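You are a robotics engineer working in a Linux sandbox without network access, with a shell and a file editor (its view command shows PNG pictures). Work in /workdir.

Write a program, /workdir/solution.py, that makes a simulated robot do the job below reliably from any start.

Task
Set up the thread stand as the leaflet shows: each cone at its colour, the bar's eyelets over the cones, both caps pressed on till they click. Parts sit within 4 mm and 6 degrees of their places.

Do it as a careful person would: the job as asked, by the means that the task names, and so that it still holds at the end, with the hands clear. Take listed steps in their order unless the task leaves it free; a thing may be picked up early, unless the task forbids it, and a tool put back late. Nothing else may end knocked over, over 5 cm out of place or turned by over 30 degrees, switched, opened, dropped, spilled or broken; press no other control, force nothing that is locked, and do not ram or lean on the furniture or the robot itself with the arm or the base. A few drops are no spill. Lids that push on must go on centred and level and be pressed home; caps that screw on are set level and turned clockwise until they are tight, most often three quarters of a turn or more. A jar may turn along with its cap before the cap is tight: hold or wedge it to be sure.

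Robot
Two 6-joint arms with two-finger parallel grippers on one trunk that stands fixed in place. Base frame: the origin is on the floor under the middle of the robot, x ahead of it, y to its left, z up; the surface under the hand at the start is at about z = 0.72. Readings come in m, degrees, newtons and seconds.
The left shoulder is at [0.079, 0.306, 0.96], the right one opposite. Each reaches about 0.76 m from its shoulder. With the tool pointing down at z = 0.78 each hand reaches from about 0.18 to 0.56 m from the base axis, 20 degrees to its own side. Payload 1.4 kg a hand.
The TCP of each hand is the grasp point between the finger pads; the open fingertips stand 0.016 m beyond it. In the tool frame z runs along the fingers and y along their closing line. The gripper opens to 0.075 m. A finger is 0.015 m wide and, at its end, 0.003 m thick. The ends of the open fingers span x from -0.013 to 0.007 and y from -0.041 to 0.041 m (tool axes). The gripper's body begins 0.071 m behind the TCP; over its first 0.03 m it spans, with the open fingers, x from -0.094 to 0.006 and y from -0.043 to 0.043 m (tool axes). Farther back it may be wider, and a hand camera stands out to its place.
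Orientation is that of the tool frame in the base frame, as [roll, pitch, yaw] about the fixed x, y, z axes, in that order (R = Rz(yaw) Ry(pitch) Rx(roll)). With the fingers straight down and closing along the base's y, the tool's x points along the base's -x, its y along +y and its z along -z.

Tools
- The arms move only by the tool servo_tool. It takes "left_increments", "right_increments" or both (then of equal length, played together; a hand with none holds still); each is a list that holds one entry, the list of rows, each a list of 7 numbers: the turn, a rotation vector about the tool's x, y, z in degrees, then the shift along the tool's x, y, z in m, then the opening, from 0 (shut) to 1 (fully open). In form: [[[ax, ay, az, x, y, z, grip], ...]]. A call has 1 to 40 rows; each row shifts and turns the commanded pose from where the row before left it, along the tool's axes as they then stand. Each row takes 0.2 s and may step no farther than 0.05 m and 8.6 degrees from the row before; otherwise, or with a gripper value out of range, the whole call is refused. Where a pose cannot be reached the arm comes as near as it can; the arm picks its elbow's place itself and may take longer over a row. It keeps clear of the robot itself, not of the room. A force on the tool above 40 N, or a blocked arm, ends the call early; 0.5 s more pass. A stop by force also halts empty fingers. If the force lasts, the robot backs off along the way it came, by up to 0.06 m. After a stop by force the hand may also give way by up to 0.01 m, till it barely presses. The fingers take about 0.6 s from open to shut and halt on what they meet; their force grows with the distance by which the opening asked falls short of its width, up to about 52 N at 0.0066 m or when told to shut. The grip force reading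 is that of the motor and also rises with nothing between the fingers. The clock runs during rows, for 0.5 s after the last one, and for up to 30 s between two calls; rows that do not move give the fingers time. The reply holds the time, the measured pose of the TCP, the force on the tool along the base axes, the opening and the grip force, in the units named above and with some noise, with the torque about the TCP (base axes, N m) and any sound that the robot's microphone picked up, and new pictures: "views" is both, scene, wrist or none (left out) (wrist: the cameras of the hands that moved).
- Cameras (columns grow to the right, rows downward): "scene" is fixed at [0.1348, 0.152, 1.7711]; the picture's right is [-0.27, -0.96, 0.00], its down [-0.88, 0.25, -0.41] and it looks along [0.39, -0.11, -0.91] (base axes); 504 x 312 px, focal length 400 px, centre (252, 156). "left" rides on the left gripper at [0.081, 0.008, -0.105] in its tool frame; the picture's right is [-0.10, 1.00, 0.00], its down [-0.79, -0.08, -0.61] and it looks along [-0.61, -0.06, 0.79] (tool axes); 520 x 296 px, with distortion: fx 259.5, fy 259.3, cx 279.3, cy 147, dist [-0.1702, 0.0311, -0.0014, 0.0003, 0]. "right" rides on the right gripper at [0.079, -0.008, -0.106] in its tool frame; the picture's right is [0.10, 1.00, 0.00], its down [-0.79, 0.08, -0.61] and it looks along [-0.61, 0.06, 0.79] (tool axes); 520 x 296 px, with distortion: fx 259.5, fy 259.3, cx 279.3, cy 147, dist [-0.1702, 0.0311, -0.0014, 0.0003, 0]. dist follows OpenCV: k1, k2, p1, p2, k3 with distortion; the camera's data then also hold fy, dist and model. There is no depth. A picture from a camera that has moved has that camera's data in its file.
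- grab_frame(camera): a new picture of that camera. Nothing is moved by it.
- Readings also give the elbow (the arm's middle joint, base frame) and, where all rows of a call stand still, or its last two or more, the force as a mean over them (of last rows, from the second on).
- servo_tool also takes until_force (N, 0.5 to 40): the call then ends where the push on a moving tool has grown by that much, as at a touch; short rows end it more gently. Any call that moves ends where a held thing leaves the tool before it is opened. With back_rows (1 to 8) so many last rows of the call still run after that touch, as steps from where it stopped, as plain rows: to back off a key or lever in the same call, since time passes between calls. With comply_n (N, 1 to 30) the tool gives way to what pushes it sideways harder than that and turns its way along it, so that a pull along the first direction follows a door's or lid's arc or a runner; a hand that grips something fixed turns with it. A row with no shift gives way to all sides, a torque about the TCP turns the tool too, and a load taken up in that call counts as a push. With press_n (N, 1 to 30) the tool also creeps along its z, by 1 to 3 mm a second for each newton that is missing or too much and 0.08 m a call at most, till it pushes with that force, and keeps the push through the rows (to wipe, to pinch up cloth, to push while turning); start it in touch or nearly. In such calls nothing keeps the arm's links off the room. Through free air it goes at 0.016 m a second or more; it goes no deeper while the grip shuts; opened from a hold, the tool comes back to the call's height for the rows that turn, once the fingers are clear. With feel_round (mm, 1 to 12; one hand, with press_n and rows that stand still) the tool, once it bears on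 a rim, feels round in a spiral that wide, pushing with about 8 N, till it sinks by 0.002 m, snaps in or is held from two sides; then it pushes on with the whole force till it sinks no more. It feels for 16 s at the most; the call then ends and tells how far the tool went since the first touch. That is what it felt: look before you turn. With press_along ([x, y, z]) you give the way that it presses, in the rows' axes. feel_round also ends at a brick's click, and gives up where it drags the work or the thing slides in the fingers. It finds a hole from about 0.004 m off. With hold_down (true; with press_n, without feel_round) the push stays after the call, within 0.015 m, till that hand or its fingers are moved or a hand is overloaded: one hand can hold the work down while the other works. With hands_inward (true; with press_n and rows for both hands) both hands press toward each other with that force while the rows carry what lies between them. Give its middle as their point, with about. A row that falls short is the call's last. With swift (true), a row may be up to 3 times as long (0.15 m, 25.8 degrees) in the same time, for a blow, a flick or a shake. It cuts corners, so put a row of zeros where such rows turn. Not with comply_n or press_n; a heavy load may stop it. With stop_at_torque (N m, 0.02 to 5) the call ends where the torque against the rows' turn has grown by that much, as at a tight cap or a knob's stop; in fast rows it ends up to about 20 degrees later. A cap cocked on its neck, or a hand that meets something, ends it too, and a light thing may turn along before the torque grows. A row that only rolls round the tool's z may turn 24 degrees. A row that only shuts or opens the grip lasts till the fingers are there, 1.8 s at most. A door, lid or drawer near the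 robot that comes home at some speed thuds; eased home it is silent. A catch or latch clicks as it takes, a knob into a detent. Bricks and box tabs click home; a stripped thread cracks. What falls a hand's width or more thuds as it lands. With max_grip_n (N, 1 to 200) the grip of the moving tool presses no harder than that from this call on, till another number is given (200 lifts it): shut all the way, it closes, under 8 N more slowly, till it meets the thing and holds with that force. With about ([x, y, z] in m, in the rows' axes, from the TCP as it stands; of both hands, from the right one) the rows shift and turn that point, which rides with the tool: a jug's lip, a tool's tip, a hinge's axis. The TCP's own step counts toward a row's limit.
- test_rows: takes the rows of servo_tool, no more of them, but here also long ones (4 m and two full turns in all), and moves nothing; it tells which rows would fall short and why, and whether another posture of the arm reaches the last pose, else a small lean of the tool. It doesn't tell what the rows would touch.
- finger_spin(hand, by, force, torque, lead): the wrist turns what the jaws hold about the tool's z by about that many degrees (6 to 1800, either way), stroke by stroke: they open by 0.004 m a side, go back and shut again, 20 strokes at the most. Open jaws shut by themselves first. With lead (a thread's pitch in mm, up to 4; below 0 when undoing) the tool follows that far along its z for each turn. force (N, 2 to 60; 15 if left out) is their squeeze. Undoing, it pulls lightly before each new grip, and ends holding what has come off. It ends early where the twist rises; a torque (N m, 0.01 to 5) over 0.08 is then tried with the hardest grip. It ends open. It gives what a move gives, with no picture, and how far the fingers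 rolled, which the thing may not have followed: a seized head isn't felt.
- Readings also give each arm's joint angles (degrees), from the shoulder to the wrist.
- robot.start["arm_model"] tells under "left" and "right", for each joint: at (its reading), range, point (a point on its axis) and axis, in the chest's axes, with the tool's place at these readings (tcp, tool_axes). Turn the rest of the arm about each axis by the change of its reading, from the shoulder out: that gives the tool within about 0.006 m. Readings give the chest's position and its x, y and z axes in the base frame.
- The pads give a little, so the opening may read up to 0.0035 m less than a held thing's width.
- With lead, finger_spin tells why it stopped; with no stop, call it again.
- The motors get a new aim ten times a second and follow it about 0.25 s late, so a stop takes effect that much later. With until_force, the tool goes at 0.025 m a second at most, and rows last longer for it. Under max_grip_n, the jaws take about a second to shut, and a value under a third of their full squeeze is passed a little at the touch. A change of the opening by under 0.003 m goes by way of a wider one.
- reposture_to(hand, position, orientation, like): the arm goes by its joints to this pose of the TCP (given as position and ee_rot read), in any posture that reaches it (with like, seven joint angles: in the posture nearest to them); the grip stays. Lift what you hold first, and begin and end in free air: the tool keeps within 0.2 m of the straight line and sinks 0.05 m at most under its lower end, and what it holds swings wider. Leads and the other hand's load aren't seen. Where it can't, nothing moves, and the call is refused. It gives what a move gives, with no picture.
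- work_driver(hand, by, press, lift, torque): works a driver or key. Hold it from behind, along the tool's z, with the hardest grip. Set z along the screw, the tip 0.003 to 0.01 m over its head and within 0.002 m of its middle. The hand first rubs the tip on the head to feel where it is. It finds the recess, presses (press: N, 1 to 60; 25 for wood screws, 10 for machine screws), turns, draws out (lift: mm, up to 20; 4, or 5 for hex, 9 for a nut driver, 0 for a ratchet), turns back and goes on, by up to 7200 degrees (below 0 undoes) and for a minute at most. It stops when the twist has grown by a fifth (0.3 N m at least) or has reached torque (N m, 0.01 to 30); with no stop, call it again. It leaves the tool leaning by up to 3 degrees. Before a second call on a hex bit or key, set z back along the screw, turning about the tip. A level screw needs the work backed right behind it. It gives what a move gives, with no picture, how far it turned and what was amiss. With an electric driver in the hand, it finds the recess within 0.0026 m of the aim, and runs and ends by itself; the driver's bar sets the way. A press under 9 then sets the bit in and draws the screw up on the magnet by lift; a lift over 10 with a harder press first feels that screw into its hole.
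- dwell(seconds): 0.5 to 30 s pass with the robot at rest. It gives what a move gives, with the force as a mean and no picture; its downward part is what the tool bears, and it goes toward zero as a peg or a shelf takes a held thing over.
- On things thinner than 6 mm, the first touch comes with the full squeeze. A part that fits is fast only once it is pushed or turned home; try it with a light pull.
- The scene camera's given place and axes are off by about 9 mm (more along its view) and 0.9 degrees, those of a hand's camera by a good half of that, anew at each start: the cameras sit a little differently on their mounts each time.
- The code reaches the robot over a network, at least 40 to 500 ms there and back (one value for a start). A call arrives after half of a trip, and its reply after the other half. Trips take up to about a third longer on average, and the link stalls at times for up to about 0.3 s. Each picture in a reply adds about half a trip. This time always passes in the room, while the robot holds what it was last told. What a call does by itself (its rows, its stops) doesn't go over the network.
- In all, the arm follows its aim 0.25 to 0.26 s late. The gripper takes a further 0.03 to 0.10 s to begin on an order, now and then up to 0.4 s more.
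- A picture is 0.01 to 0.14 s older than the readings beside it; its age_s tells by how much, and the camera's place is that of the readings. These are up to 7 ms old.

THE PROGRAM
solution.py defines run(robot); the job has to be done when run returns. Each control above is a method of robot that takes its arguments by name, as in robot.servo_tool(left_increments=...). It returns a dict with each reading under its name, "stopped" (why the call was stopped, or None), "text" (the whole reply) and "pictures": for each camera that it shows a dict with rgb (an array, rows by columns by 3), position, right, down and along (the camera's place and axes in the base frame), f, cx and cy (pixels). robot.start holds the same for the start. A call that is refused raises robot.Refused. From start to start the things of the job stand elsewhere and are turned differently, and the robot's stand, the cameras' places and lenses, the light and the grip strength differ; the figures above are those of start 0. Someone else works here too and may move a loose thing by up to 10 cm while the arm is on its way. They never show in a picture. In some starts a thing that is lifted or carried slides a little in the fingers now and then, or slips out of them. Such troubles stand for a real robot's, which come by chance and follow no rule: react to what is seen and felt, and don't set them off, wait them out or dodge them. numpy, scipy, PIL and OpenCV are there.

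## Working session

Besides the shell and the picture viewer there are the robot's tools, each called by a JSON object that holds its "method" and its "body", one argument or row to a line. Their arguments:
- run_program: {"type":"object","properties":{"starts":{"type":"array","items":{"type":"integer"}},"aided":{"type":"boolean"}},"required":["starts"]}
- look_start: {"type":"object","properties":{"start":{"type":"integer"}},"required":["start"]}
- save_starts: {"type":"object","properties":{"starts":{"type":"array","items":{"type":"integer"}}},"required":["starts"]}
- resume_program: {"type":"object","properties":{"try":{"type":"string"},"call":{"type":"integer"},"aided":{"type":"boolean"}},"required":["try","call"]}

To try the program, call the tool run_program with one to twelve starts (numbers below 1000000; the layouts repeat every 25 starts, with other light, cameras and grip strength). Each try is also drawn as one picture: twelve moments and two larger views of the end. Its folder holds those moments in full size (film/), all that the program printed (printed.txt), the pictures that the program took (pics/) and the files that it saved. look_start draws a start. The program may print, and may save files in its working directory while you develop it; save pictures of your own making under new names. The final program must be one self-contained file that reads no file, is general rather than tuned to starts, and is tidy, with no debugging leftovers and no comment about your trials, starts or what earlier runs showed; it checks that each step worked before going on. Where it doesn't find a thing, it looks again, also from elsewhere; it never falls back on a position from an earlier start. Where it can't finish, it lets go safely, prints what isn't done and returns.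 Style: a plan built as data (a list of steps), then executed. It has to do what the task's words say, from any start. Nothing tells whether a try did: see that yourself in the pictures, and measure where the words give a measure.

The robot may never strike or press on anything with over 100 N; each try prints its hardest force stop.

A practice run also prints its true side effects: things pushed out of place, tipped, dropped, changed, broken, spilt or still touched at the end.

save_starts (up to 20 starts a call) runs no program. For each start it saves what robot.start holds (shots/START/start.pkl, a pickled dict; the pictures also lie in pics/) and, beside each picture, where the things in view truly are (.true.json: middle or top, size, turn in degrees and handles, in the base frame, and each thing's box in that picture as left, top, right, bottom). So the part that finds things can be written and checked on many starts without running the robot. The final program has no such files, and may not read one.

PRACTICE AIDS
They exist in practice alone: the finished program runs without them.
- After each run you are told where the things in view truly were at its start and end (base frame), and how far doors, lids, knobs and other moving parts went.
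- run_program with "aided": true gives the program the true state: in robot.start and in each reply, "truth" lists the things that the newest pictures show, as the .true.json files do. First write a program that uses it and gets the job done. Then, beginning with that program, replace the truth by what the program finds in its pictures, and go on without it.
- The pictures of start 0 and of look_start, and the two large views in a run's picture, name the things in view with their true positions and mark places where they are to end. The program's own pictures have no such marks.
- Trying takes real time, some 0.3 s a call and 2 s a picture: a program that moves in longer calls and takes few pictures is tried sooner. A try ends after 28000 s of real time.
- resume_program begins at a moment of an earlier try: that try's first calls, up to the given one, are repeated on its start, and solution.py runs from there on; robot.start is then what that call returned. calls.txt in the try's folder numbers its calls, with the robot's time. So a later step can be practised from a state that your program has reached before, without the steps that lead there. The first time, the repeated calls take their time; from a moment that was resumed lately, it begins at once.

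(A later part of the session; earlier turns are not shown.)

```bash
cd /workdir && cat src/c_see.py src/d_belief.py
```

```text
# ---------------------------------------------------------------- pictures

Fit = namedtuple('Fit', 'pose weight pull score count')
SWELL = 0.3  # pixels by which blur may move a whole outline out or in


def merit(fit):
    return (fit.score - 0.35) * fit.count


class Picture:
    """One picture of a hand camera. All points given to it are in the camera's own frame."""

    def __init__(self, data):
        self.rgb = data['rgb'].astype(np.float32)
        self.size = np.array(self.rgb.shape[1::-1])
        self.focal = np.array([data['f'], data.get('fy', data['f'])])
        self.centre = np.array([data['cx'], data['cy']])
        self.lens = np.array(data.get('dist', np.zeros(5)), float)
        self.masked = np.zeros(self.rgb.shape[:2], np.uint8)
        self.maps = {}
        self.tint = None

    def pixels(self, points):
        depth = np.maximum(points[..., 2], 1e-3)
        x, y = points[..., 0] / depth, points[..., 1] / depth
        k1, k2, p1, p2, k3 = self.lens
        r2 = x * x + y * y
        radial = 1 + r2 * (k1 + r2 * (k2 + r2 * k3))
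        bent = np.stack([x * radial + 2 * p1 * x * y + p2 * (r2 + 2 * x * x),
                         y * radial + 2 * p2 * x * y + p1 * (r2 + 2 * y * y)], -1)
        return np.clip(bent * self.focal + self.centre, -9999, 9999)

    def cells(self, pixels, border=3):
        """Rows and columns of the pixels, and which of them show the room."""
        ok = ((pixels > border) & (pixels < self.size - 1 - border)).all(-1)
        index = np.where(ok[..., None], pixels, 0).round().astype(int)
        return index[..., 1], index[..., 0], ok & (self.masked[index[..., 1], index[..., 0]] == 0)

    def mask_gripper(self, tool, opening):
        for corners in both_fingers(np.r_[FINGER, FINGER_ROOT], opening) + [PALM]:
            rim = np.concatenate([np.linspace(a, b, 5) for a, b in zip(corners, np.roll(corners, -1, 0))])
            cv2.fillPoly(self.masked, [self.pixels(apply(tool, rim * MM)).round().astype(np.int32)], 1)
        self.masked = cv2.dilate(self.masked, np.ones((5, 5), np.uint8))

    def outline(self, shape, pose, blockers=(), anywhere=False):
        """The shape's edge points that are in sight, with their pixels and their normals in the picture."""
        points, tangents = shape.edges(place_of(inverse(pose)))
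        seen = apply(pose, points)
        pixels = self.pixels(seen)
        ok = (seen[:, 2] > 0.02) & (self.cells(pixels)[2] | anywhere) & self.unblocked(seen, blockers)
        along = self.pixels(apply(pose, points[ok] + 1e-4 * tangents[ok])) - pixels[ok]
        return points[ok], pixels[ok], along[:, ::-1] * (-1, 1) / (norm(along, axis=1, keepdims=True) + 1e-12)

    @staticmethod
    def unblocked(points, blockers):
        free = np.ones(len(points), bool)
        for shape, pose, margin in blockers:
            back = inverse(pose)
            free &= ~shape.hides(place_of(back), apply(back, points), margin)
        return free

    def slopes(self, pose, points, normals):
        """How far the edge points move along their normals for a twist of the shape."""
        moved = self.pixels(apply(pose, points + 1e-5 * np.r_[np.zeros((1, 3)), np.eye(3)][:, None]))
        slope = ((moved[1:] - moved[0]) * normals).sum(2).T / 1e-5
        return np.c_[slope, np.cross(points, slope)]

    def steps_across(self, pixels, normals, reach):
        """The places and heights of the colour steps along each normal."""
        offsets = np.arange(-reach - 2, reach + 2.01, 0.5)
        grid = (pixels[:, None, None] + offsets[:, None, None] * normals[:, None, None]
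                + np.array([-1, 0, 1])[:, None] * (normals[:, ::-1] * (1, -1))[:, None, None])
        values = cv2.remap(self.rgb, grid.reshape(len(pixels), -1, 2).astype(np.float32), None,
                           cv2.INTER_CUBIC, borderMode=cv2.BORDER_REPLICATE)
        values = values.reshape(len(pixels), -1, 3, 3).mean(2)
        height = norm(values[:, 3:] - values[:, :-3], axis=2)
        before, here, after = height[:, :-2], height[:, 1:-1], height[:, 2:]
        peak = (here > before) & (here >= after)
        finer = 0.25 * (before - after) / np.minimum(before - 2 * here + after, -1e-6)
        return offsets[1:-4] + 0.75 + np.where(peak, finer, 0), np.where(peak, here, 0)

    def fit(self, shape, expected, doubt, blockers=(), start=None, slack=3.0):
        """Draws the shape's outline onto the picture's edges, from slack pixels off."""
        pose = expected if start is None else start
        for width in [w for w in (4.0, 2.5, 1.6) if w <= slack] + [1.1, 0.7]:
            points, pixels, normals = self.outline(shape, pose, blockers)
            if len(points) < 6:
                return Fit(pose, np.zeros((6, 6)), np.zeros(6), 0.0, 0)
            offsets, heights = self.steps_across(pixels, normals, np.ceil(2.5 * width))
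            strength = np.minimum(heights / 12, 1) ** 2 * np.sqrt(np.minimum(heights / 40, 1))
            slopes, home, step = self.slopes(pose, points, normals), to_twist(inverse(pose) @ expected), np.zeros(6)
            for _ in range(4):
                belief = strength * np.exp(-0.5 * ((offsets - (slopes @ step)[:, None]) / width) ** 2)
                total = belief.sum(1)
                trust = total / (total + 0.15)
                swelling = trust @ slopes / (trust.sum() + (width / SWELL) ** 2)
                weighted = (slopes - swelling).T * trust / width ** 2
                weight, pull = weighted @ slopes, weighted @ ((belief * offsets).sum(1) / (total + 1e-9))
                step = home + doubt @ np.linalg.solve(np.eye(6) + weight @ doubt, pull - weight @ home)
            pose = pose @ from_twist(step)
        return Fit(pose, weight, pull - weight @ step, trust.mean(), len(trust))

    def edge_map(self, blur):
        """For eight directions, how near each pixel lies to an edge across that direction."""
        if blur not in self.maps:
            smooth = cv2.GaussianBlur(self.rgb, (0, 0), 0.8)
            gx, gy = cv2.Sobel(smooth, cv2.CV_32F, 1, 0) / 8, cv2.Sobel(smooth, cv2.CV_32F, 0, 1) / 8
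            xx, xy, yy = (gx * gx).sum(2), (gx * gy).sum(2), (gy * gy).sum(2)
            strength = np.minimum(np.sqrt(xx + yy) / 10, 1) * (self.masked == 0)
            angle = 0.5 * np.arctan2(2 * xy, xx - yy)
            layers = [(strength * np.cos(angle - k * np.pi / 8) ** 8).astype(np.float32) for k in range(8)]
            self.maps[blur] = np.array([cv2.GaussianBlur(cv2.dilate(layer, np.ones((blur, blur), np.uint8)),
                                                         (0, 0), blur / 3) for layer in layers])
        return self.maps[blur]

    def edge_scores(self, shape, typical, poses, blur, blockers=()):
        """How well the outline, as it looks at a typical pose, meets edges at each of the poses."""
        points, _, normals = self.outline(shape, typical, blockers, anywhere=True)
        every = max(1, len(points) // 70)
        direction = np.round(bearing(normals[::every]) / (np.pi / 8)).astype(int) % 8
        rows, columns, ok = self.cells(self.pixels(apply(poses, points[::every])))
        return ((self.edge_map(blur)[direction, rows, columns] - 0.35) * ok).sum(1) / max(1, len(direction))

    def step_scores(self, shape, typical, poses, blockers):
        """Like edge_scores, for an outline between two plain areas; thin printed lines don't count."""
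        points, _, normals = self.outline(shape, typical, blockers)
        pixels, logs = self.pixels(apply(poses, points)), np.log(cv2.medianBlur(self.rgb, 5) + 6)
        sides = [self.cells(pixels + side * normals) for side in (-2, 2)]
        steps = norm(logs[sides[0][:2]] - logs[sides[1][:2]], axis=-1) * sides[0][2] * sides[1][2]
        return np.sqrt(np.minimum(steps, 0.4)).sum(-1)

    def search(self, shape, expected, doubt, blockers=(), start=None, within=None, draws=1500, tries=3):
        """Like fit, for a shape whose place is known too roughly for that."""
        start = expected if start is None else start
        steps = np.random.default_rng(0).multivariate_normal(np.zeros(6), doubt if within is None else within,
                                                             draws, method='eigh', check_valid='ignore')
        scores = self.edge_scores(shape, start, start @ from_twist(steps), 5, blockers)
        fits = [self.fit(shape, expected, doubt, blockers, start @ from_twist(steps[i]))
                for i in np.argsort(-scores)[:tries]]
        return max(fits, key=merit)

    def features(self):
        """Brightness and two hues for each pixel, as logarithms."""
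        if 'features' not in self.maps:
            logs = np.log(cv2.GaussianBlur(self.rgb, (0, 0), 0.7) + 6)
            self.maps['features'] = logs @ np.array([[1 / 3, 1, 0.5], [1 / 3, -1, 0.5], [1 / 3, 0, -1]], np.float32)
        return self.maps['features']

    def colour_map(self, colour):
        """How much each pixel looks like the colour, measured against the table's."""
        if colour not in self.maps:
            if colour == 'vivid':
                self.maps[colour] = np.max([self.colour_map(c) for c in THREADS], 0)
            else:
                middle, width = COLOURS[colour]
                off = np.maximum(np.abs(self.features() - self.tint - middle) / width - 1, 0)
                self.maps[colour] = np.exp(-2 * (off ** 2).sum(2))
        return self.maps[colour]

    def colour_scores(self, shape, poses, blockers=()):
        """The share of the shape's painted points that show their colour, and the share in sight."""
        scores, shares = [], []
        for colour, points in shape.probes:
            seen = apply(poses, points)
            rows, columns, ok = self.cells(self.pixels(seen))
            ok &= self.unblocked(seen.reshape(-1, 3), blockers).reshape(ok.shape)
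            scores.append((self.colour_map(colour)[rows, columns] * ok).sum(-1) / np.maximum(ok.sum(-1), 1))
            shares.append(ok.mean(-1))
        return np.mean(scores, 0), np.mean(shares, 0)


# ---------------------------------------------------------------- what the robot believes

class Belief:
    """A Kalman filter over a tree of poses. Doubts are twists in each pose's own axes."""

    def __init__(self):
        self.doubt = np.zeros((0, 0))
        self.members = []

    def add(self, member, doubt):
        member.slots = len(self.doubt) + np.arange(len(doubt))
        self.doubt = np.pad(self.doubt, (0, len(doubt)))
        self.members.append(member)
        self.loosen(member, doubt)
        return member

    def remove(self, member):
        self.members.remove(member)
        self.doubt = np.delete(np.delete(self.doubt, member.slots, 0), member.slots, 1)
        for other in self.members:
            other.slots = other.slots - len(member.slots) * (other.slots > member.slots[0])

    def loosen(self, member, doubt):
        self.doubt[np.ix_(member.slots, member.slots)] += doubt

    def fade(self, slots, keep, doubt):
        """Keeps only a share of what is known about these slots, and adds new doubt."""
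        self.doubt[slots] *= keep
        self.doubt[:, slots] *= keep
        self.doubt[np.ix_(slots, slots)] += doubt

    def reset(self, thing, parent, local, doubt):
        thing.parent, thing.local = parent, local
        self.fade(thing.slots, 0, doubt)

    def slopes(self, member):
        out = np.zeros((6, len(self.doubt)))
        if member is not None:
            if member.parent is not None:
                out = adjoint(inverse(member.local)) @ self.slopes(member.parent)
            out[:, member.slots] += member.own_slopes()
        return out

    def relative(self, origin, member):
        """The member's pose as seen from origin (None is the room), and its slopes over the state."""
        pose = member.pose if origin is None else inverse(origin.pose) @ member.pose
        return pose, self.slopes(member) - adjoint(inverse(pose)) @ self.slopes(origin)

    def doubt_between(self, origin, member):
        slopes = self.relative(origin, member)[1]
        return slopes @ self.doubt @ slopes.T

    def attach(self, thing, parent):
        """From now on the thing rides with this parent."""
        local, slopes = self.relative(parent, thing)
        change = np.eye(len(self.doubt))
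        change[thing.slots] = slopes
        self.doubt = change @ self.doubt @ change.T
        thing.parent, thing.local = parent, local

    def spin(self, thing, angle):
        """Turns the frame of a round thing about its axis, which changes nothing."""
        change = np.eye(len(self.doubt))
        change[np.ix_(thing.slots, thing.slots)] = adjoint(turn(Z, -angle))
        self.doubt = change @ self.doubt @ change.T
        thing.local = thing.local @ turn(Z, angle)

    def surprise(self, origin, member, measured, weight):
        """The squared distance, in standard deviations, of a measured pose from the expected one."""
        pose, slopes = self.relative(origin, member)
        off = to_twist(inverse(pose) @ measured)
        return off @ np.linalg.solve(np.eye(6) + weight @ slopes @ self.doubt @ slopes.T, weight @ off)

    def absorb(self, origin, member, measured, weight, pull=np.zeros(6)):
        """Takes in a measured pose of the member, with its inverse covariance."""
        total = np.zeros(len(self.doubt))
        for _ in range(4):
            pose, slopes = self.relative(origin, member)
            off = to_twist(inverse(pose) @ measured) + slopes @ total
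            linked = self.doubt @ slopes.T
            gain = linked @ np.linalg.inv(np.eye(6) + weight @ slopes @ linked)
            step = gain @ (weight @ off + pull) - total
            total += step
            for other in self.members:
                other.correct(step[other.slots])
            if np.abs(step).max() < 2e-3:
                break
        self.doubt -= gain @ weight @ linked.T
        self.doubt = (self.doubt + self.doubt.T) / 2


class Thing:
    """Anything with a pose: a part, the stand, a camera."""

    def __init__(self, kind, parent, local):
        self.kind, self.parent, self.local = kind, parent, local
        self.seat = None
        self.sightings = self.misses = self.tries = 0

    @property
    def shape(self):
        return SHAPES[self.kind]

    @property
    def pose(self):
        return self.local if self.parent is None else self.parent.pose @ self.local

    @property
    def middle(self):
        return apply(self.pose, self.shape.middle)

    @staticmethod
    def own_slopes():
        return np.eye(6)

    def correct(self, step):
        self.local = self.local @ from_twist(step)


FRICTION = np.array([0.28, 0.8, 0.6, 0.6, 0.48, 0.33]) * DEG
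PLAY = np.array([3.0, 0.8, 0.5, 0.2, 1.9, 1.1]) * 1e-3
USUAL = np.array([0, 35, 60, 50, 0, 0]) * DEG
REST = np.array([8, -12, 95, 82, 0, 0]) * DEG
DRIFT = np.array([0.06, 0.07, 0.1, 0.12, 0.1, 0.1]) * DEG
STRETCHED = 30 * DEG  # with the elbow bent less than this, the joints trail more and settle slowly
FLEX = 0.08  # what share of a joint's strain bends the link beyond it


class Arm:
    """One arm: its readings, and the errors that lie between them and the fingers' true pose.

    The errors are, six of each: the joints' zeros, gains, sag and play, a drift that is
    forgotten as the arm moves, the pose of the arm's root and that of the fingers.
    """

    parent = None

    def __init__(self, side, start, belief):
        self.side, self.belief = side, belief
        model = start['arm_model'][side]
        self.root = shift(np.add(start['chest position'], (*model['point'][0][:2], model['point'][1][2])))
        self.errors = np.zeros(42)
        self.errors[18:24] = -PLAY
        widths = np.r_[[0.04] * 6, [0.008] * 6, [0.005] * 6, [0.0006] * 6, DRIFT]
        belief.add(self, np.diag(np.r_[widths ** 2, np.diag(spread(7, 1.2)), np.diag(spread(1.5, 0.4))]))
        self.slack, self.strain = np.zeros(6), np.zeros(6)
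        self.q = self.joints_in(start)
        self.command = self.q.copy()
        self.opening = start[side + '_opening']
        self.lead = np.array([-FRICTION, FRICTION])
        self.grip = 1.0
        self.adrift = True
        self.held = self.hold = None
        self.refresh()
        self.rest = self.true_frames(REST * (np.sign(self.root[1, 3]), 1, 1, 1, 1, 1))
        picture = start['pictures'][side]
        mount = shift(picture['position'])
        mount[:3, :3] = Rotation.from_matrix(np.c_[picture['right'], picture['down'], picture['along']]).as_matrix()
        self.camera = belief.add(Thing('camera', self, inverse(self.read_pose(start)) @ mount), spread(6, 0.6))

    def read_pose(self, reply):
        pose = shift(reply[self.side + '_position'])
        pose[:3, :3] = Rotation.from_euler('xyz', reply[self.side + '_ee_rot'], degrees=True).as_matrix()
        return pose

    def joints_in(self, reply):
        """The joint angles, made finer than they are read by way of the tool's position."""
        q = np.radians(reply[self.side + '_joint angles'])[[0, 1, 3, 4, 5, 6]] + np.radians([0, 0, -13.77, 13.79, -90, 0])
        q = q * (-1, 1, 1, 1, -1, -1) if self.side == 'left' else q
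        frames = forward(q)
        off = to_twist(inverse(self.root @ frames[6]) @ self.read_pose(reply)) * (7, 7, 7, 1, 1, 1)
        slopes = jacobian(frames) * np.c_[[7, 7, 7, 1, 1, 1]]
        return q + np.linalg.solve(slopes.T @ slopes + np.eye(6), slopes.T @ off)

    @staticmethod
    def bends(q, slack):
        return np.stack(np.broadcast_arrays(1.0, q - USUAL, weight_torques(forward(q)), slack, 1.0), -2)

    def true_frames(self, q, slack=0.0):
        bent = q + (self.bends(q, slack) * self.errors[:30].reshape(5, 6)).sum(-2)
        frames = self.root @ from_twist(self.errors[30:36]) @ forward(bent)
        frames[..., 6, :, :] = frames[..., 6, :, :] @ from_twist(self.errors[36:])
        return frames

    def joints_for(self, pose, slack=0.0):
        """The readings at which the fingers truly stand at the pose, and how far inside their limits."""
        bent = backward(inverse(self.root @ from_twist(self.errors[30:36])) @ pose @ inverse(from_twist(self.errors[36:])))
        q = bent
        for _ in range(2):
            q = bent - (self.bends(q, slack) * self.errors[:30].reshape(5, 6)).sum(-2)
        room = np.minimum(q - LIMITS[0], LIMITS[1] - q).min(-1)
        return q, np.where(bent[..., 2] > 0, room, -1.0)

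    def refresh(self):
        self.frames = self.true_frames(self.q - FLEX * self.strain, self.slack)
        self.pose = self.frames[6]

    def own_slopes(self):
        joints = jacobian(self.frames)
        root = adjoint(inverse(self.pose) @ self.root @ from_twist(self.errors[30:36]))
        return np.concatenate([joints * row for row in self.bends(self.q, self.slack)] + [root, np.eye(6)], 1)

    def correct(self, step):
        self.errors += step
        self.refresh()

    def follow(self, reply, commands=()):
        """Takes in the readings after these commands: on which side of its play each joint lies, and
        its strain, which is its lag beyond what friction explains."""
        q, motor, last = self.joints_in(reply), self.q, self.q
        for command in commands:
            motor = np.clip(motor, command - FRICTION, command + FRICTION)
            stop = np.where(np.abs(motor - q) > 0.35 * DEG, motor, last)
            self.slack, last = np.clip(self.slack + (stop - last) / PLAY, -1, 1), stop
        lag = commands[-1] - q if len(commands) else np.zeros(6)
        bound = 2.5 * FRICTION * (1 + (STRETCHED / 1.5 / max(q[2], LIMITS[0, 2])) ** 4)
        strain = lag - np.clip(lag, -bound, bound)
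        self.slack = np.where(strain, np.sign(strain), np.clip(self.slack + (q - last) / PLAY, -1, 1))
        way = norm(q - self.q) + 10 * norm(strain - self.strain)
        keep = np.exp(-(way + 0.01 * (way > 0.1 * DEG)) / 0.4)
        self.errors[24:30] *= keep
        self.belief.fade(self.slots[24:30], keep, np.diag(DRIFT ** 2 + (2 * FLEX * norm(strain)) ** 2) * (1 - keep ** 2))
        self.q, self.strain, self.opening = q, strain, reply[self.side + '_opening']
        self.refresh()
```

```bash
cd /workdir && cat src/e_scene.py
```

```text
# ---------------------------------------------------------------- the scene, kept up by looking

WANTED = {'pad': 4, 'holder': 4, **dict.fromkeys(CONES, 1), 'rack': 1, 'mast': 2, 'bar': 1, 'cap': 2}
FIXTURES = ('leaflet', 'walls')
TRUNK_FRONT = 0.168
MODEL_DOUBT = spread(0.2, 0.08)


def on_table(shape, pose, mm, askew=0.0):
    """The doubt about a thing that rests within so many mm of a pose, and so many degrees off the level."""
    carry = adjoint(inverse(pose) @ shift(apply(pose, shape.middle)))
    return carry @ spread(np.array([mm, mm, 0.15 + askew / 2]),
                          np.array([0.1 + askew, 0.1 + askew, mm * MM / DEG / max(shape.size, 0.03)])) @ carry.T


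class Scene:
    def __init__(self, start):
        self.belief = Belief()
        self.arms = [Arm(side, start, self.belief) for side in ('right', 'left')]
        self.base = self.leaflet = None
        self.things = []
        self.threads = np.zeros((len(SPINDLES), len(THREADS)))
        self.leaflet_votes = -100 * np.abs(place_of(LEAFLET_PLACES)[:, Y])
        self.astray = set()  # kinds of which one may lie anywhere and anyhow
        self.leads = {}  # for a kind that has gone missing, where it was last
        self.nooks = {}  # for a kind, the parents and poses into which one may have dropped
        self.letdowns = []  # poses of a hand at which something went wrong
        for arm in self.arms:
            self.find_fingers(arm, Picture(start['pictures'][arm.side]))

    def add(self, kind, parent, local, doubt):
        self.things.append(self.belief.add(Thing(kind, parent, local), doubt))
        return self.things[-1]

    def remove(self, thing):
        for child in [other for other in self.things if other.parent is thing]:
            self.remove(child)
        self.things.remove(thing)
        self.belief.remove(thing)

    def lose(self, thing):
        """Takes out a thing that isn't where it was believed to be."""
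        if thing in self.things:
            if thing.sightings > 1:
                self.astray.add(thing.kind)
            self.leads[thing.kind] = thing.middle
            self.remove(thing)

    def loose(self, kind=None):
        return [thing for thing in self.things if thing.kind in ((kind,) if kind else WANTED)
                and thing.seat is None and not isinstance(thing.parent, Arm)]

    def count(self, kind):
        doubted = [thing for thing in self.loose(kind) if thing.misses]
        return sum(thing.kind == kind for thing in self.things) - len(doubted)

    def lacking(self):
        return [kind for kind, count in WANTED.items() if self.count(kind) < count]

    def other(self, arm):
        return self.arms[arm is self.arms[0]]

    # -------- known things

    def take(self, origin, member, fit, gate=25):
        """Feeds a fit to the filter unless it is too far from what is expected."""
        soften = np.linalg.inv(np.eye(6) + fit.weight @ MODEL_DOUBT)
        if self.belief.surprise(origin, member, fit.pose, soften @ fit.weight) > gate:
            return False
        self.belief.absorb(origin, member, fit.pose, soften @ fit.weight, soften @ fit.pull)
        return True

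    def find_fingers(self, arm, picture):
        """The fingers' outline tells where the camera sits on the hand."""
        doubt = self.belief.doubt_between(arm.camera, arm)
        fit = picture.search(fingers_shape(arm.opening), inverse(arm.camera.local), doubt, draws=4000, tries=6)
        arm.knows_camera = fit.score > 0.7 and self.take(arm.camera, arm, fit)

    def blockers(self, camera, shape=None, pose=None, without=None):
        """What may hide a shape at this pose in the camera's frame."""
        back, other = inverse(camera.pose), self.other(camera.parent)
        found = [(thing.shape, back @ thing.pose, 1.5 * MM) for thing in self.things if thing is not without]
        found.append((hand_shape(round(other.opening, 3)), back @ other.pose, 2 * MM))
        if shape is None:
            return found
        middle = apply(pose, shape.middle)

        def in_line(blocker, at, _):
            centre = apply(at, blocker.middle)
            share = np.clip(centre @ middle / (middle @ middle), 0, 1)
            return norm(centre - share * middle) < blocker.size + shape.size

        return [blocker for blocker in found if in_line(*blocker)]

    def in_sight(self, arm, eye, points):
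        """Which of the points the arm's camera would see from there."""
        back = shift(-eye) @ arm.camera.pose
        return Picture.unblocked(points - eye, [(shape, back @ pose, 0) for shape, pose, _ in self.blockers(arm.camera)])

    def track(self, picture, camera, thing, shifts):
        """Fits one known thing, which may have shifted by any of these doubts.

        True if it is there, False if it isn't, None if the picture can't tell.
        """
        shape, pose = thing.shape, inverse(camera.pose) @ thing.pose
        middle = apply(pose, shape.middle)
        if middle[2] + shape.size < 0.02 or norm(middle) > 0.62:
            return None
        blockers = self.blockers(camera, shape, pose, thing)
        points, _, normals = picture.outline(shape, pose, blockers)
        if len(points) < 14:
            return None
        slopes, share = picture.slopes(pose, points, normals), len(points) / len(shape.edges(place_of(inverse(pose)))[0])

        def match(doubt):
            blur = np.sqrt(((slopes @ doubt) * slopes).sum(1).mean())
            if blur < 1.6:
                return picture.fit(shape, pose, doubt, blockers, slack=2.5 * blur), blur
            draws = int(min(40000, 300 + 40 * blur ** 2))
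            return picture.search(shape, pose, doubt, blockers, draws=draws, tries=3 if blur < 8 else 10), blur

        doubt, shifted = self.belief.doubt_between(camera, thing), None
        fit, blur = match(doubt)
        if blur > 2.5 and share < 0.3:
            return None
        for more in shifts:
            if fit.score < 0.85:
                rival, rival_blur = match(doubt + more)
                self.note(thing, rival, rival_blur, -1)
                if rival.score > max(fit.score + 0.08, 0.66) and merit(rival) > merit(fit) + 2:
                    fit, blur, shifted = rival, rival_blur, more
        self.note(thing, fit, blur, share)
        if fit.score > (0.55 if blur < 2.5 else 0.62) and fit.count >= 12:
            if shifted is None and self.take(camera, thing, fit):
                return True
            if shifts:
                self.belief.loosen(thing, shifts[0] if shifted is None else shifted)
                if self.take(camera, thing, fit):
                    return True
        return False if share > 0.55 or (shifts and len(points) > 30) else None

    def note(self, *args):
        pass

    def see(self, arm, data, hunt=(), focus=None, shifts=()):
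        """Takes in one picture, and looks for things that lack or are of the kinds to hunt. Returns track's verdicts."""
        picture, camera = Picture(data), arm.camera
        if not arm.knows_camera:
            self.find_fingers(arm, picture)
        picture.mask_gripper(inverse(camera.local), arm.opening)
        if self.base is None and not self.find_base(picture, camera):
            return {}
        known = [thing for thing in self.things if thing.kind not in FIXTURES]
        known.sort(key=lambda thing: (thing is not self.base, bool(thing.misses), thing is focus, thing.parent is None))
        verdicts = {thing: self.track(picture, camera, thing, shifts if thing is focus else ()) for thing in known}
        seen = [thing for thing in known if verdicts[thing]]
        for thing, verdict in verdicts.items():
            if verdict:
                thing.sightings, thing.misses = thing.sightings + 1, 0
                self.belief.loosen(thing, spread(np.array([0.05, 0.05, 0.0]), 0) * (thing is not self.base))
            elif verdict is False and seen and thing not in [other.parent for other in seen]:
                thing.misses += 1
        for thing in self.loose():
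            if thing.misses > min(1, thing.sightings - 1):
                self.lose(thing)
        camera.sightings += len(seen)
        if camera.sightings and self.find_tint(picture, camera, self.base.pose):
            if verdicts[self.base]:
                self.read_labels(picture, camera)
                self.place_leaflet(picture, camera)
            for kind in WANTED:
                if kind in self.lacking() or (kind in hunt and kind not in (*OBLONG, 'mast')):
                    verdicts.update(dict.fromkeys(self.find(picture, camera, kind), True))
        return verdicts

    # -------- new things

    def find_tint(self, picture, camera, base):
        """The table's colour in this picture, against which other colours are told."""
        grid = np.mgrid[-0.17:0.27:0.015, -0.47:0.38:0.015, 0:1].reshape(3, -1).T
        grid = grid[(grid[:, 0] < -0.06) | (np.abs(grid[:, 1]) > 0.23)]
        rows, columns, ok = picture.cells(picture.pixels(apply(inverse(camera.pose) @ base, grid)))
        features = picture.features()[rows[ok], columns[ok]]
        features = features[features[:, 2] > np.percentile(features[:, 2], 70) - 0.12] if len(features) else features
        if len(features) >= 20:
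            picture.tint = np.median(features, 0)
        return picture.tint is not None

    def find_base(self, picture, camera):
        guess = shift((0.5, 0.02, TABLE))
        if not self.find_tint(picture, camera, guess):
            return False
        base = self.add('base', None, guess, spread(np.array([55, 55, 0.05]), np.array([0.02, 0.02, 3])))
        expected, doubt = inverse(camera.pose) @ guess, self.belief.doubt_between(camera, base)
        steps = np.random.default_rng(1).multivariate_normal(np.zeros(6), doubt, 60000, method='eigh')
        poses = expected @ from_twist(steps)
        colour, share = picture.colour_scores(base.shape, poses)
        poses = poses[np.argsort(-colour * (share > 0.4))[:1500]]
        order = np.argsort(-picture.edge_scores(base.shape, poses[0], poses, 9))
        fit = max((picture.search(base.shape, expected, doubt, start=pose, within=doubt / 80, tries=2)
                   for pose in poses[order[:8]]), key=merit)
        if fit.score < 0.66 or fit.count < 150 or not self.take(camera, base, fit):
            self.remove(base)
            return False
        self.base = base
        self.leaflet = self.add('leaflet', base, LEAFLET_PLACES[len(LEAFLET_PLACES) // 2], spread(0, 0))
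        self.add('walls', base, np.eye(4), spread(0, 0))
        return True

    def read_labels(self, picture, camera):
        """Gathers votes on which colour each spindle's label has."""
        points = apply(inverse(camera.pose) @ self.base.pose, self.base.shape.probes[1][1])
        rows, columns, ok = picture.cells(picture.pixels(points))
        ok &= picture.unblocked(points, self.blockers(camera, without=self.base))
        for i, colour in enumerate(THREADS):
            self.threads[:, i] += (picture.colour_map(colour)[rows, columns] * ok).reshape(len(SPINDLES), -1).sum(1)

    def place_leaflet(self, picture, camera):
        """Gathers votes on where the leaflet's two sides are."""
        back, blockers = inverse(camera.pose), self.blockers(camera, without=self.leaflet)
        poses = back @ self.base.pose @ LEAFLET_PLACES
        self.leaflet_votes += picture.step_scores(self.leaflet.shape, back @ self.leaflet.pose, poses, blockers)
        self.leaflet.local = LEAFLET_PLACES[self.leaflet_votes.argmax()]

    def label_cones(self):
        """The cone that belongs on each spindle."""
        order = max(itertools.permutations(range(len(THREADS))),
                    key=lambda order: self.threads[range(len(order)), order].sum())
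        return [CONES[i] for i in order]

    def free_spots(self, step, rim, gap, ignore=()):
        """Places on the table, this far inside its rim and this far from all things."""
        low, high = TABLE_TOP[0] + rim, TABLE_TOP[1] - rim
        spots = apply(self.base.pose, np.mgrid[low[0]:high[0]:step, low[1]:high[1]:step, 0:1].reshape(3, -1).T)
        return spots[self.distance(spots + 5 * MM * UP, ignore, within=2 * gap) > gap]

    def plate_spots(self, step):
        """Places on the stand's plate where nothing stands."""
        low, high = self.base.shape.boxes[0]
        spots = apply(self.base.pose, np.mgrid[low[0]:high[0]:step, low[1]:high[1]:step, high[2]:1].reshape(3, -1).T)
        return spots[self.distance(spots + 9 * MM * UP) > 6 * MM]

    def guesses(self, picture, camera, kind, stance, spots):
        """Poses in this stance at which the picture shows the kind's colour, their edge scores, and groups of like ones."""
        shape, back, blockers = SHAPES[kind], inverse(camera.pose), self.blockers(camera)
        sectors = np.zeros((1, 1))
        if kind in OBLONG or lies(stance):
            colour, points = shape.probes[0]
            rows, columns, ok = picture.cells(picture.pixels(apply(back, spots + apply(stance, points.mean(0))[2] * UP)))
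            spots = spots[picture.colour_map(colour)[rows, columns] * ok > 0.5]
            sectors = np.arange(0, 180 if kind in RACKS[::2] else 360, 4 if shape.size > 0.06 else 10) * DEG
            sectors = sectors.reshape(-1, 5 if shape.size > 0.06 else 3)
        tiles, found = spots[:, :2] // 0.08, [(np.zeros((0, 4, 4)), np.zeros(0), np.zeros(0))]
        for tile, yaws in itertools.product(np.unique(tiles, axis=0), sectors):
            here = spots[(tiles == tile).all(1)]
            facing = bearing(here[0] - place_of(camera.pose))
            poses = (shift(here)[:, None] @ turn(Z, facing + yaws) @ stance).reshape(-1, 4, 4)
            colour, share = picture.colour_scores(shape, back @ poses)
            poses = poses[(colour > 0.65) & (share > 0.5)]
            if len(poses):
                scores = picture.edge_scores(shape, back @ poses[len(poses) // 2], back @ poses, 5)
                found.append((poses[scores > 0.1], scores[scores > 0.1], np.full((scores > 0.1).sum(), yaws[0])))
        poses, scores, groups = map(np.concatenate, zip(*found))
        best = np.argsort(-scores)[:4000]
        colour, share = picture.colour_scores(shape, back @ poses[best], blockers)
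        best = best[(colour > 0.65) & (share > 0.5)]
        return poses[best], scores[best], groups[best] + 100 * lean(stance)

    def find(self, picture, camera, kind):
        """Looks for things of this kind that aren't known yet."""
        nooks = self.nooks.get(kind, []) + [(rack, shift(np.array(seat) * MM)) for rack in self.loose('rack')
                                            for seat in RACK_SEATS if kind == 'mast']
        found = [self.confirm(picture, camera, kind, parent, [local], [spread(np.array([1, 1, 2]), np.array([1, 1, 0.3]))])
                 for parent, local in nooks if parent in self.things]
        astray = kind in self.astray and kind != 'rack'
        if astray or kind != 'mast':
            found += self.comb(picture, camera, kind, astray)
        return [thing for thing in found if thing]

    def comb(self, picture, camera, kind, astray):
        """Looks over the table; for a thing that is astray also over the plate, and in all its stances."""
        most, single, found = WANTED[kind] + 3, kind in OBLONG, []
        if kind == 'rack':
            kind = RACKS[max(0, WANTED['mast'] - self.count('mast'))]
        shape, spots = SHAPES[kind], self.free_spots(5 * MM, 0, 6 * MM)
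        spots = np.r_[spots, self.plate_spots(5 * MM)] if astray else spots
        spots = spots[norm(spots - place_of(camera.pose), axis=1) < 0.58]
        poses, scores, groups = map(np.concatenate, zip(*[self.guesses(picture, camera, kind, stance, spots)
                                                          for stance in STANCES[kind][:None if astray else 1]]))
        middles = apply(poses, shape.middle)
        for _ in range(most):
            if not len(scores) or scores.max() < 0.12 or (single and found):
                break
            away = norm(middles - middles[scores.argmax()], axis=1)
            near = np.flatnonzero((away < 0.012 + 0.3 * shape.size) & (scores > 0.5 * scores.max()))
            near = near[np.argsort(-scores[near])]
            rivals = poses[near[np.sort(np.unique(groups[near], return_index=True)[1])][:12 if astray else 3]]
            for askew in (0, 8) if astray else (0,):
                thing = self.confirm(picture, camera, kind, None, rivals, [on_table(shape, pose, 6, askew) for pose in rivals])
                if thing:
                    found.append(thing)
                    break
            scores[away < (0.03 if thing else 0.012)] = -1
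        return found

    def confirm(self, picture, camera, kind, parent, rivals, doubts):
        """Adds a thing near the best of the rival poses if its outline and its colour are both there."""
        shape, best, best_score = SHAPES[kind], None, 0.68
        view, slopes = self.belief.relative(parent, camera)
        for local, doubt in zip(rivals, doubts):
            expected = inverse(view) @ local
            blockers, carried = self.blockers(camera, shape, expected), adjoint(inverse(expected)) @ slopes
            fit = picture.search(shape, expected, doubt + carried @ self.belief.doubt @ carried.T, blockers, draws=400)
            colour = picture.colour_scores(shape, fit.pose, blockers)[0]
            whole = len(shape.edges(place_of(inverse(fit.pose)))[0])
            apart = (self.distance(apply(camera.pose @ fit.pose, shape.probes[0][1]), [parent]) > 0).mean()
            self.note(Thing(kind, None, local), fit, -colour, fit.count / whole)
            plain = fit.count > 0.55 * whole and apart == 1 if parent is None else fit.count > 0.3 * whole and apart > 0.6
            score = fit.score - 0.04 * (lean(local) > 45 * DEG)
            if plain and colour > 0.65 and score > best_score:
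                best, best_score = (fit, local, doubt), score
        if best is None:
            return None
        thing = self.add(kind, parent, *best[1:])
        if not self.take(camera, thing, best[0]):
            self.remove(thing)
            return None
        thing.sightings = 1
        if kind in RACKS:
            thing.kind = 'rack'
            for seat in RACK_SEATS[:RACKS.index(kind)]:
                self.add('mast', thing, shift(np.array(seat) * MM), spread(0.7, np.array([1, 1, 0]))).sightings = 1
        return thing

    # -------- room to move

    def distance(self, points, ignore=(), within=0.06):
        """How far each point lies from all things; no more than within is told."""
        flat = points.reshape(-1, 3)
        least = np.full(len(flat), within)
        for thing in self.things:
            if thing not in ignore and not isinstance(thing.parent, Arm):
                local = apply(inverse(thing.pose), flat)
                near = ((local > thing.shape.low - within) & (local < thing.shape.high + within)).all(1)
                if near.any():
                    least[near] = np.minimum(least[near], thing.shape.distance(local[near]))
        return least.reshape(points.shape[:-1])

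    def clearance(self, arm, q, opening, ignore=(), load=None, alone=False):
        """The least gap round the arm at these joints, with the load's points in its hand; alone, the other arm rests."""
        frames = arm.true_frames(q)
        balls, radii = arm_balls(frames, opening)
        gaps = np.minimum(self.distance(balls, ignore) - radii, over_table(balls, radii))
        own, other = arm_balls(frames)[0], arm_balls(self.other(arm).rest if alone else self.other(arm).frames)
        apart = norm(own[:, :, None] - other[0], axis=3) - other[1][:, None] - other[1]
        as_read = apply(arm.root @ forward(q)[:, 6], COARSE_HAND[:, :3])
        trunk = np.maximum(as_read[..., X] - TRUNK_FRONT, as_read[..., Z] - 0.9) - COARSE_HAND[:, 3]
        least = np.min([gaps.min(1), apart.min((1, 2)) - 0.035, trunk.min(1)], 0)
        if load is not None:
            points = apply(frames[:, 6], load)
            least = np.minimum(least, np.minimum(self.distance(points, ignore), points[..., 2] - TABLE).min(1))
        return least


def over_table(balls, radii):
    """The balls' gaps to the table; the fingers, whose balls are points, may graze it."""
    height = balls[..., 2] - radii - TABLE
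    return np.where(radii > 0, height + 2 * MM, np.where(height > 0, height + 12 * MM, 12 * MM + 12 * height))


def arm_balls(frames, opening=None):
    """Middles and radii of balls that fill the hand and the forearm; a few coarse ones if no opening is told."""
    hand = COARSE_HAND if opening is None else hand_balls(round(opening, 3))
    elbow, wrist = frames[..., 2:3, :3, 3], frames[..., 3:4, :3, 3]
    forearm = wrist + (elbow - wrist) * np.linspace(0, 1, 5)[:, None]
    return np.concatenate([apply(frames[..., 6, :, :], hand[:, :3]), forearm], -2), np.r_[hand[:, 3], [0.04] * 5]
```

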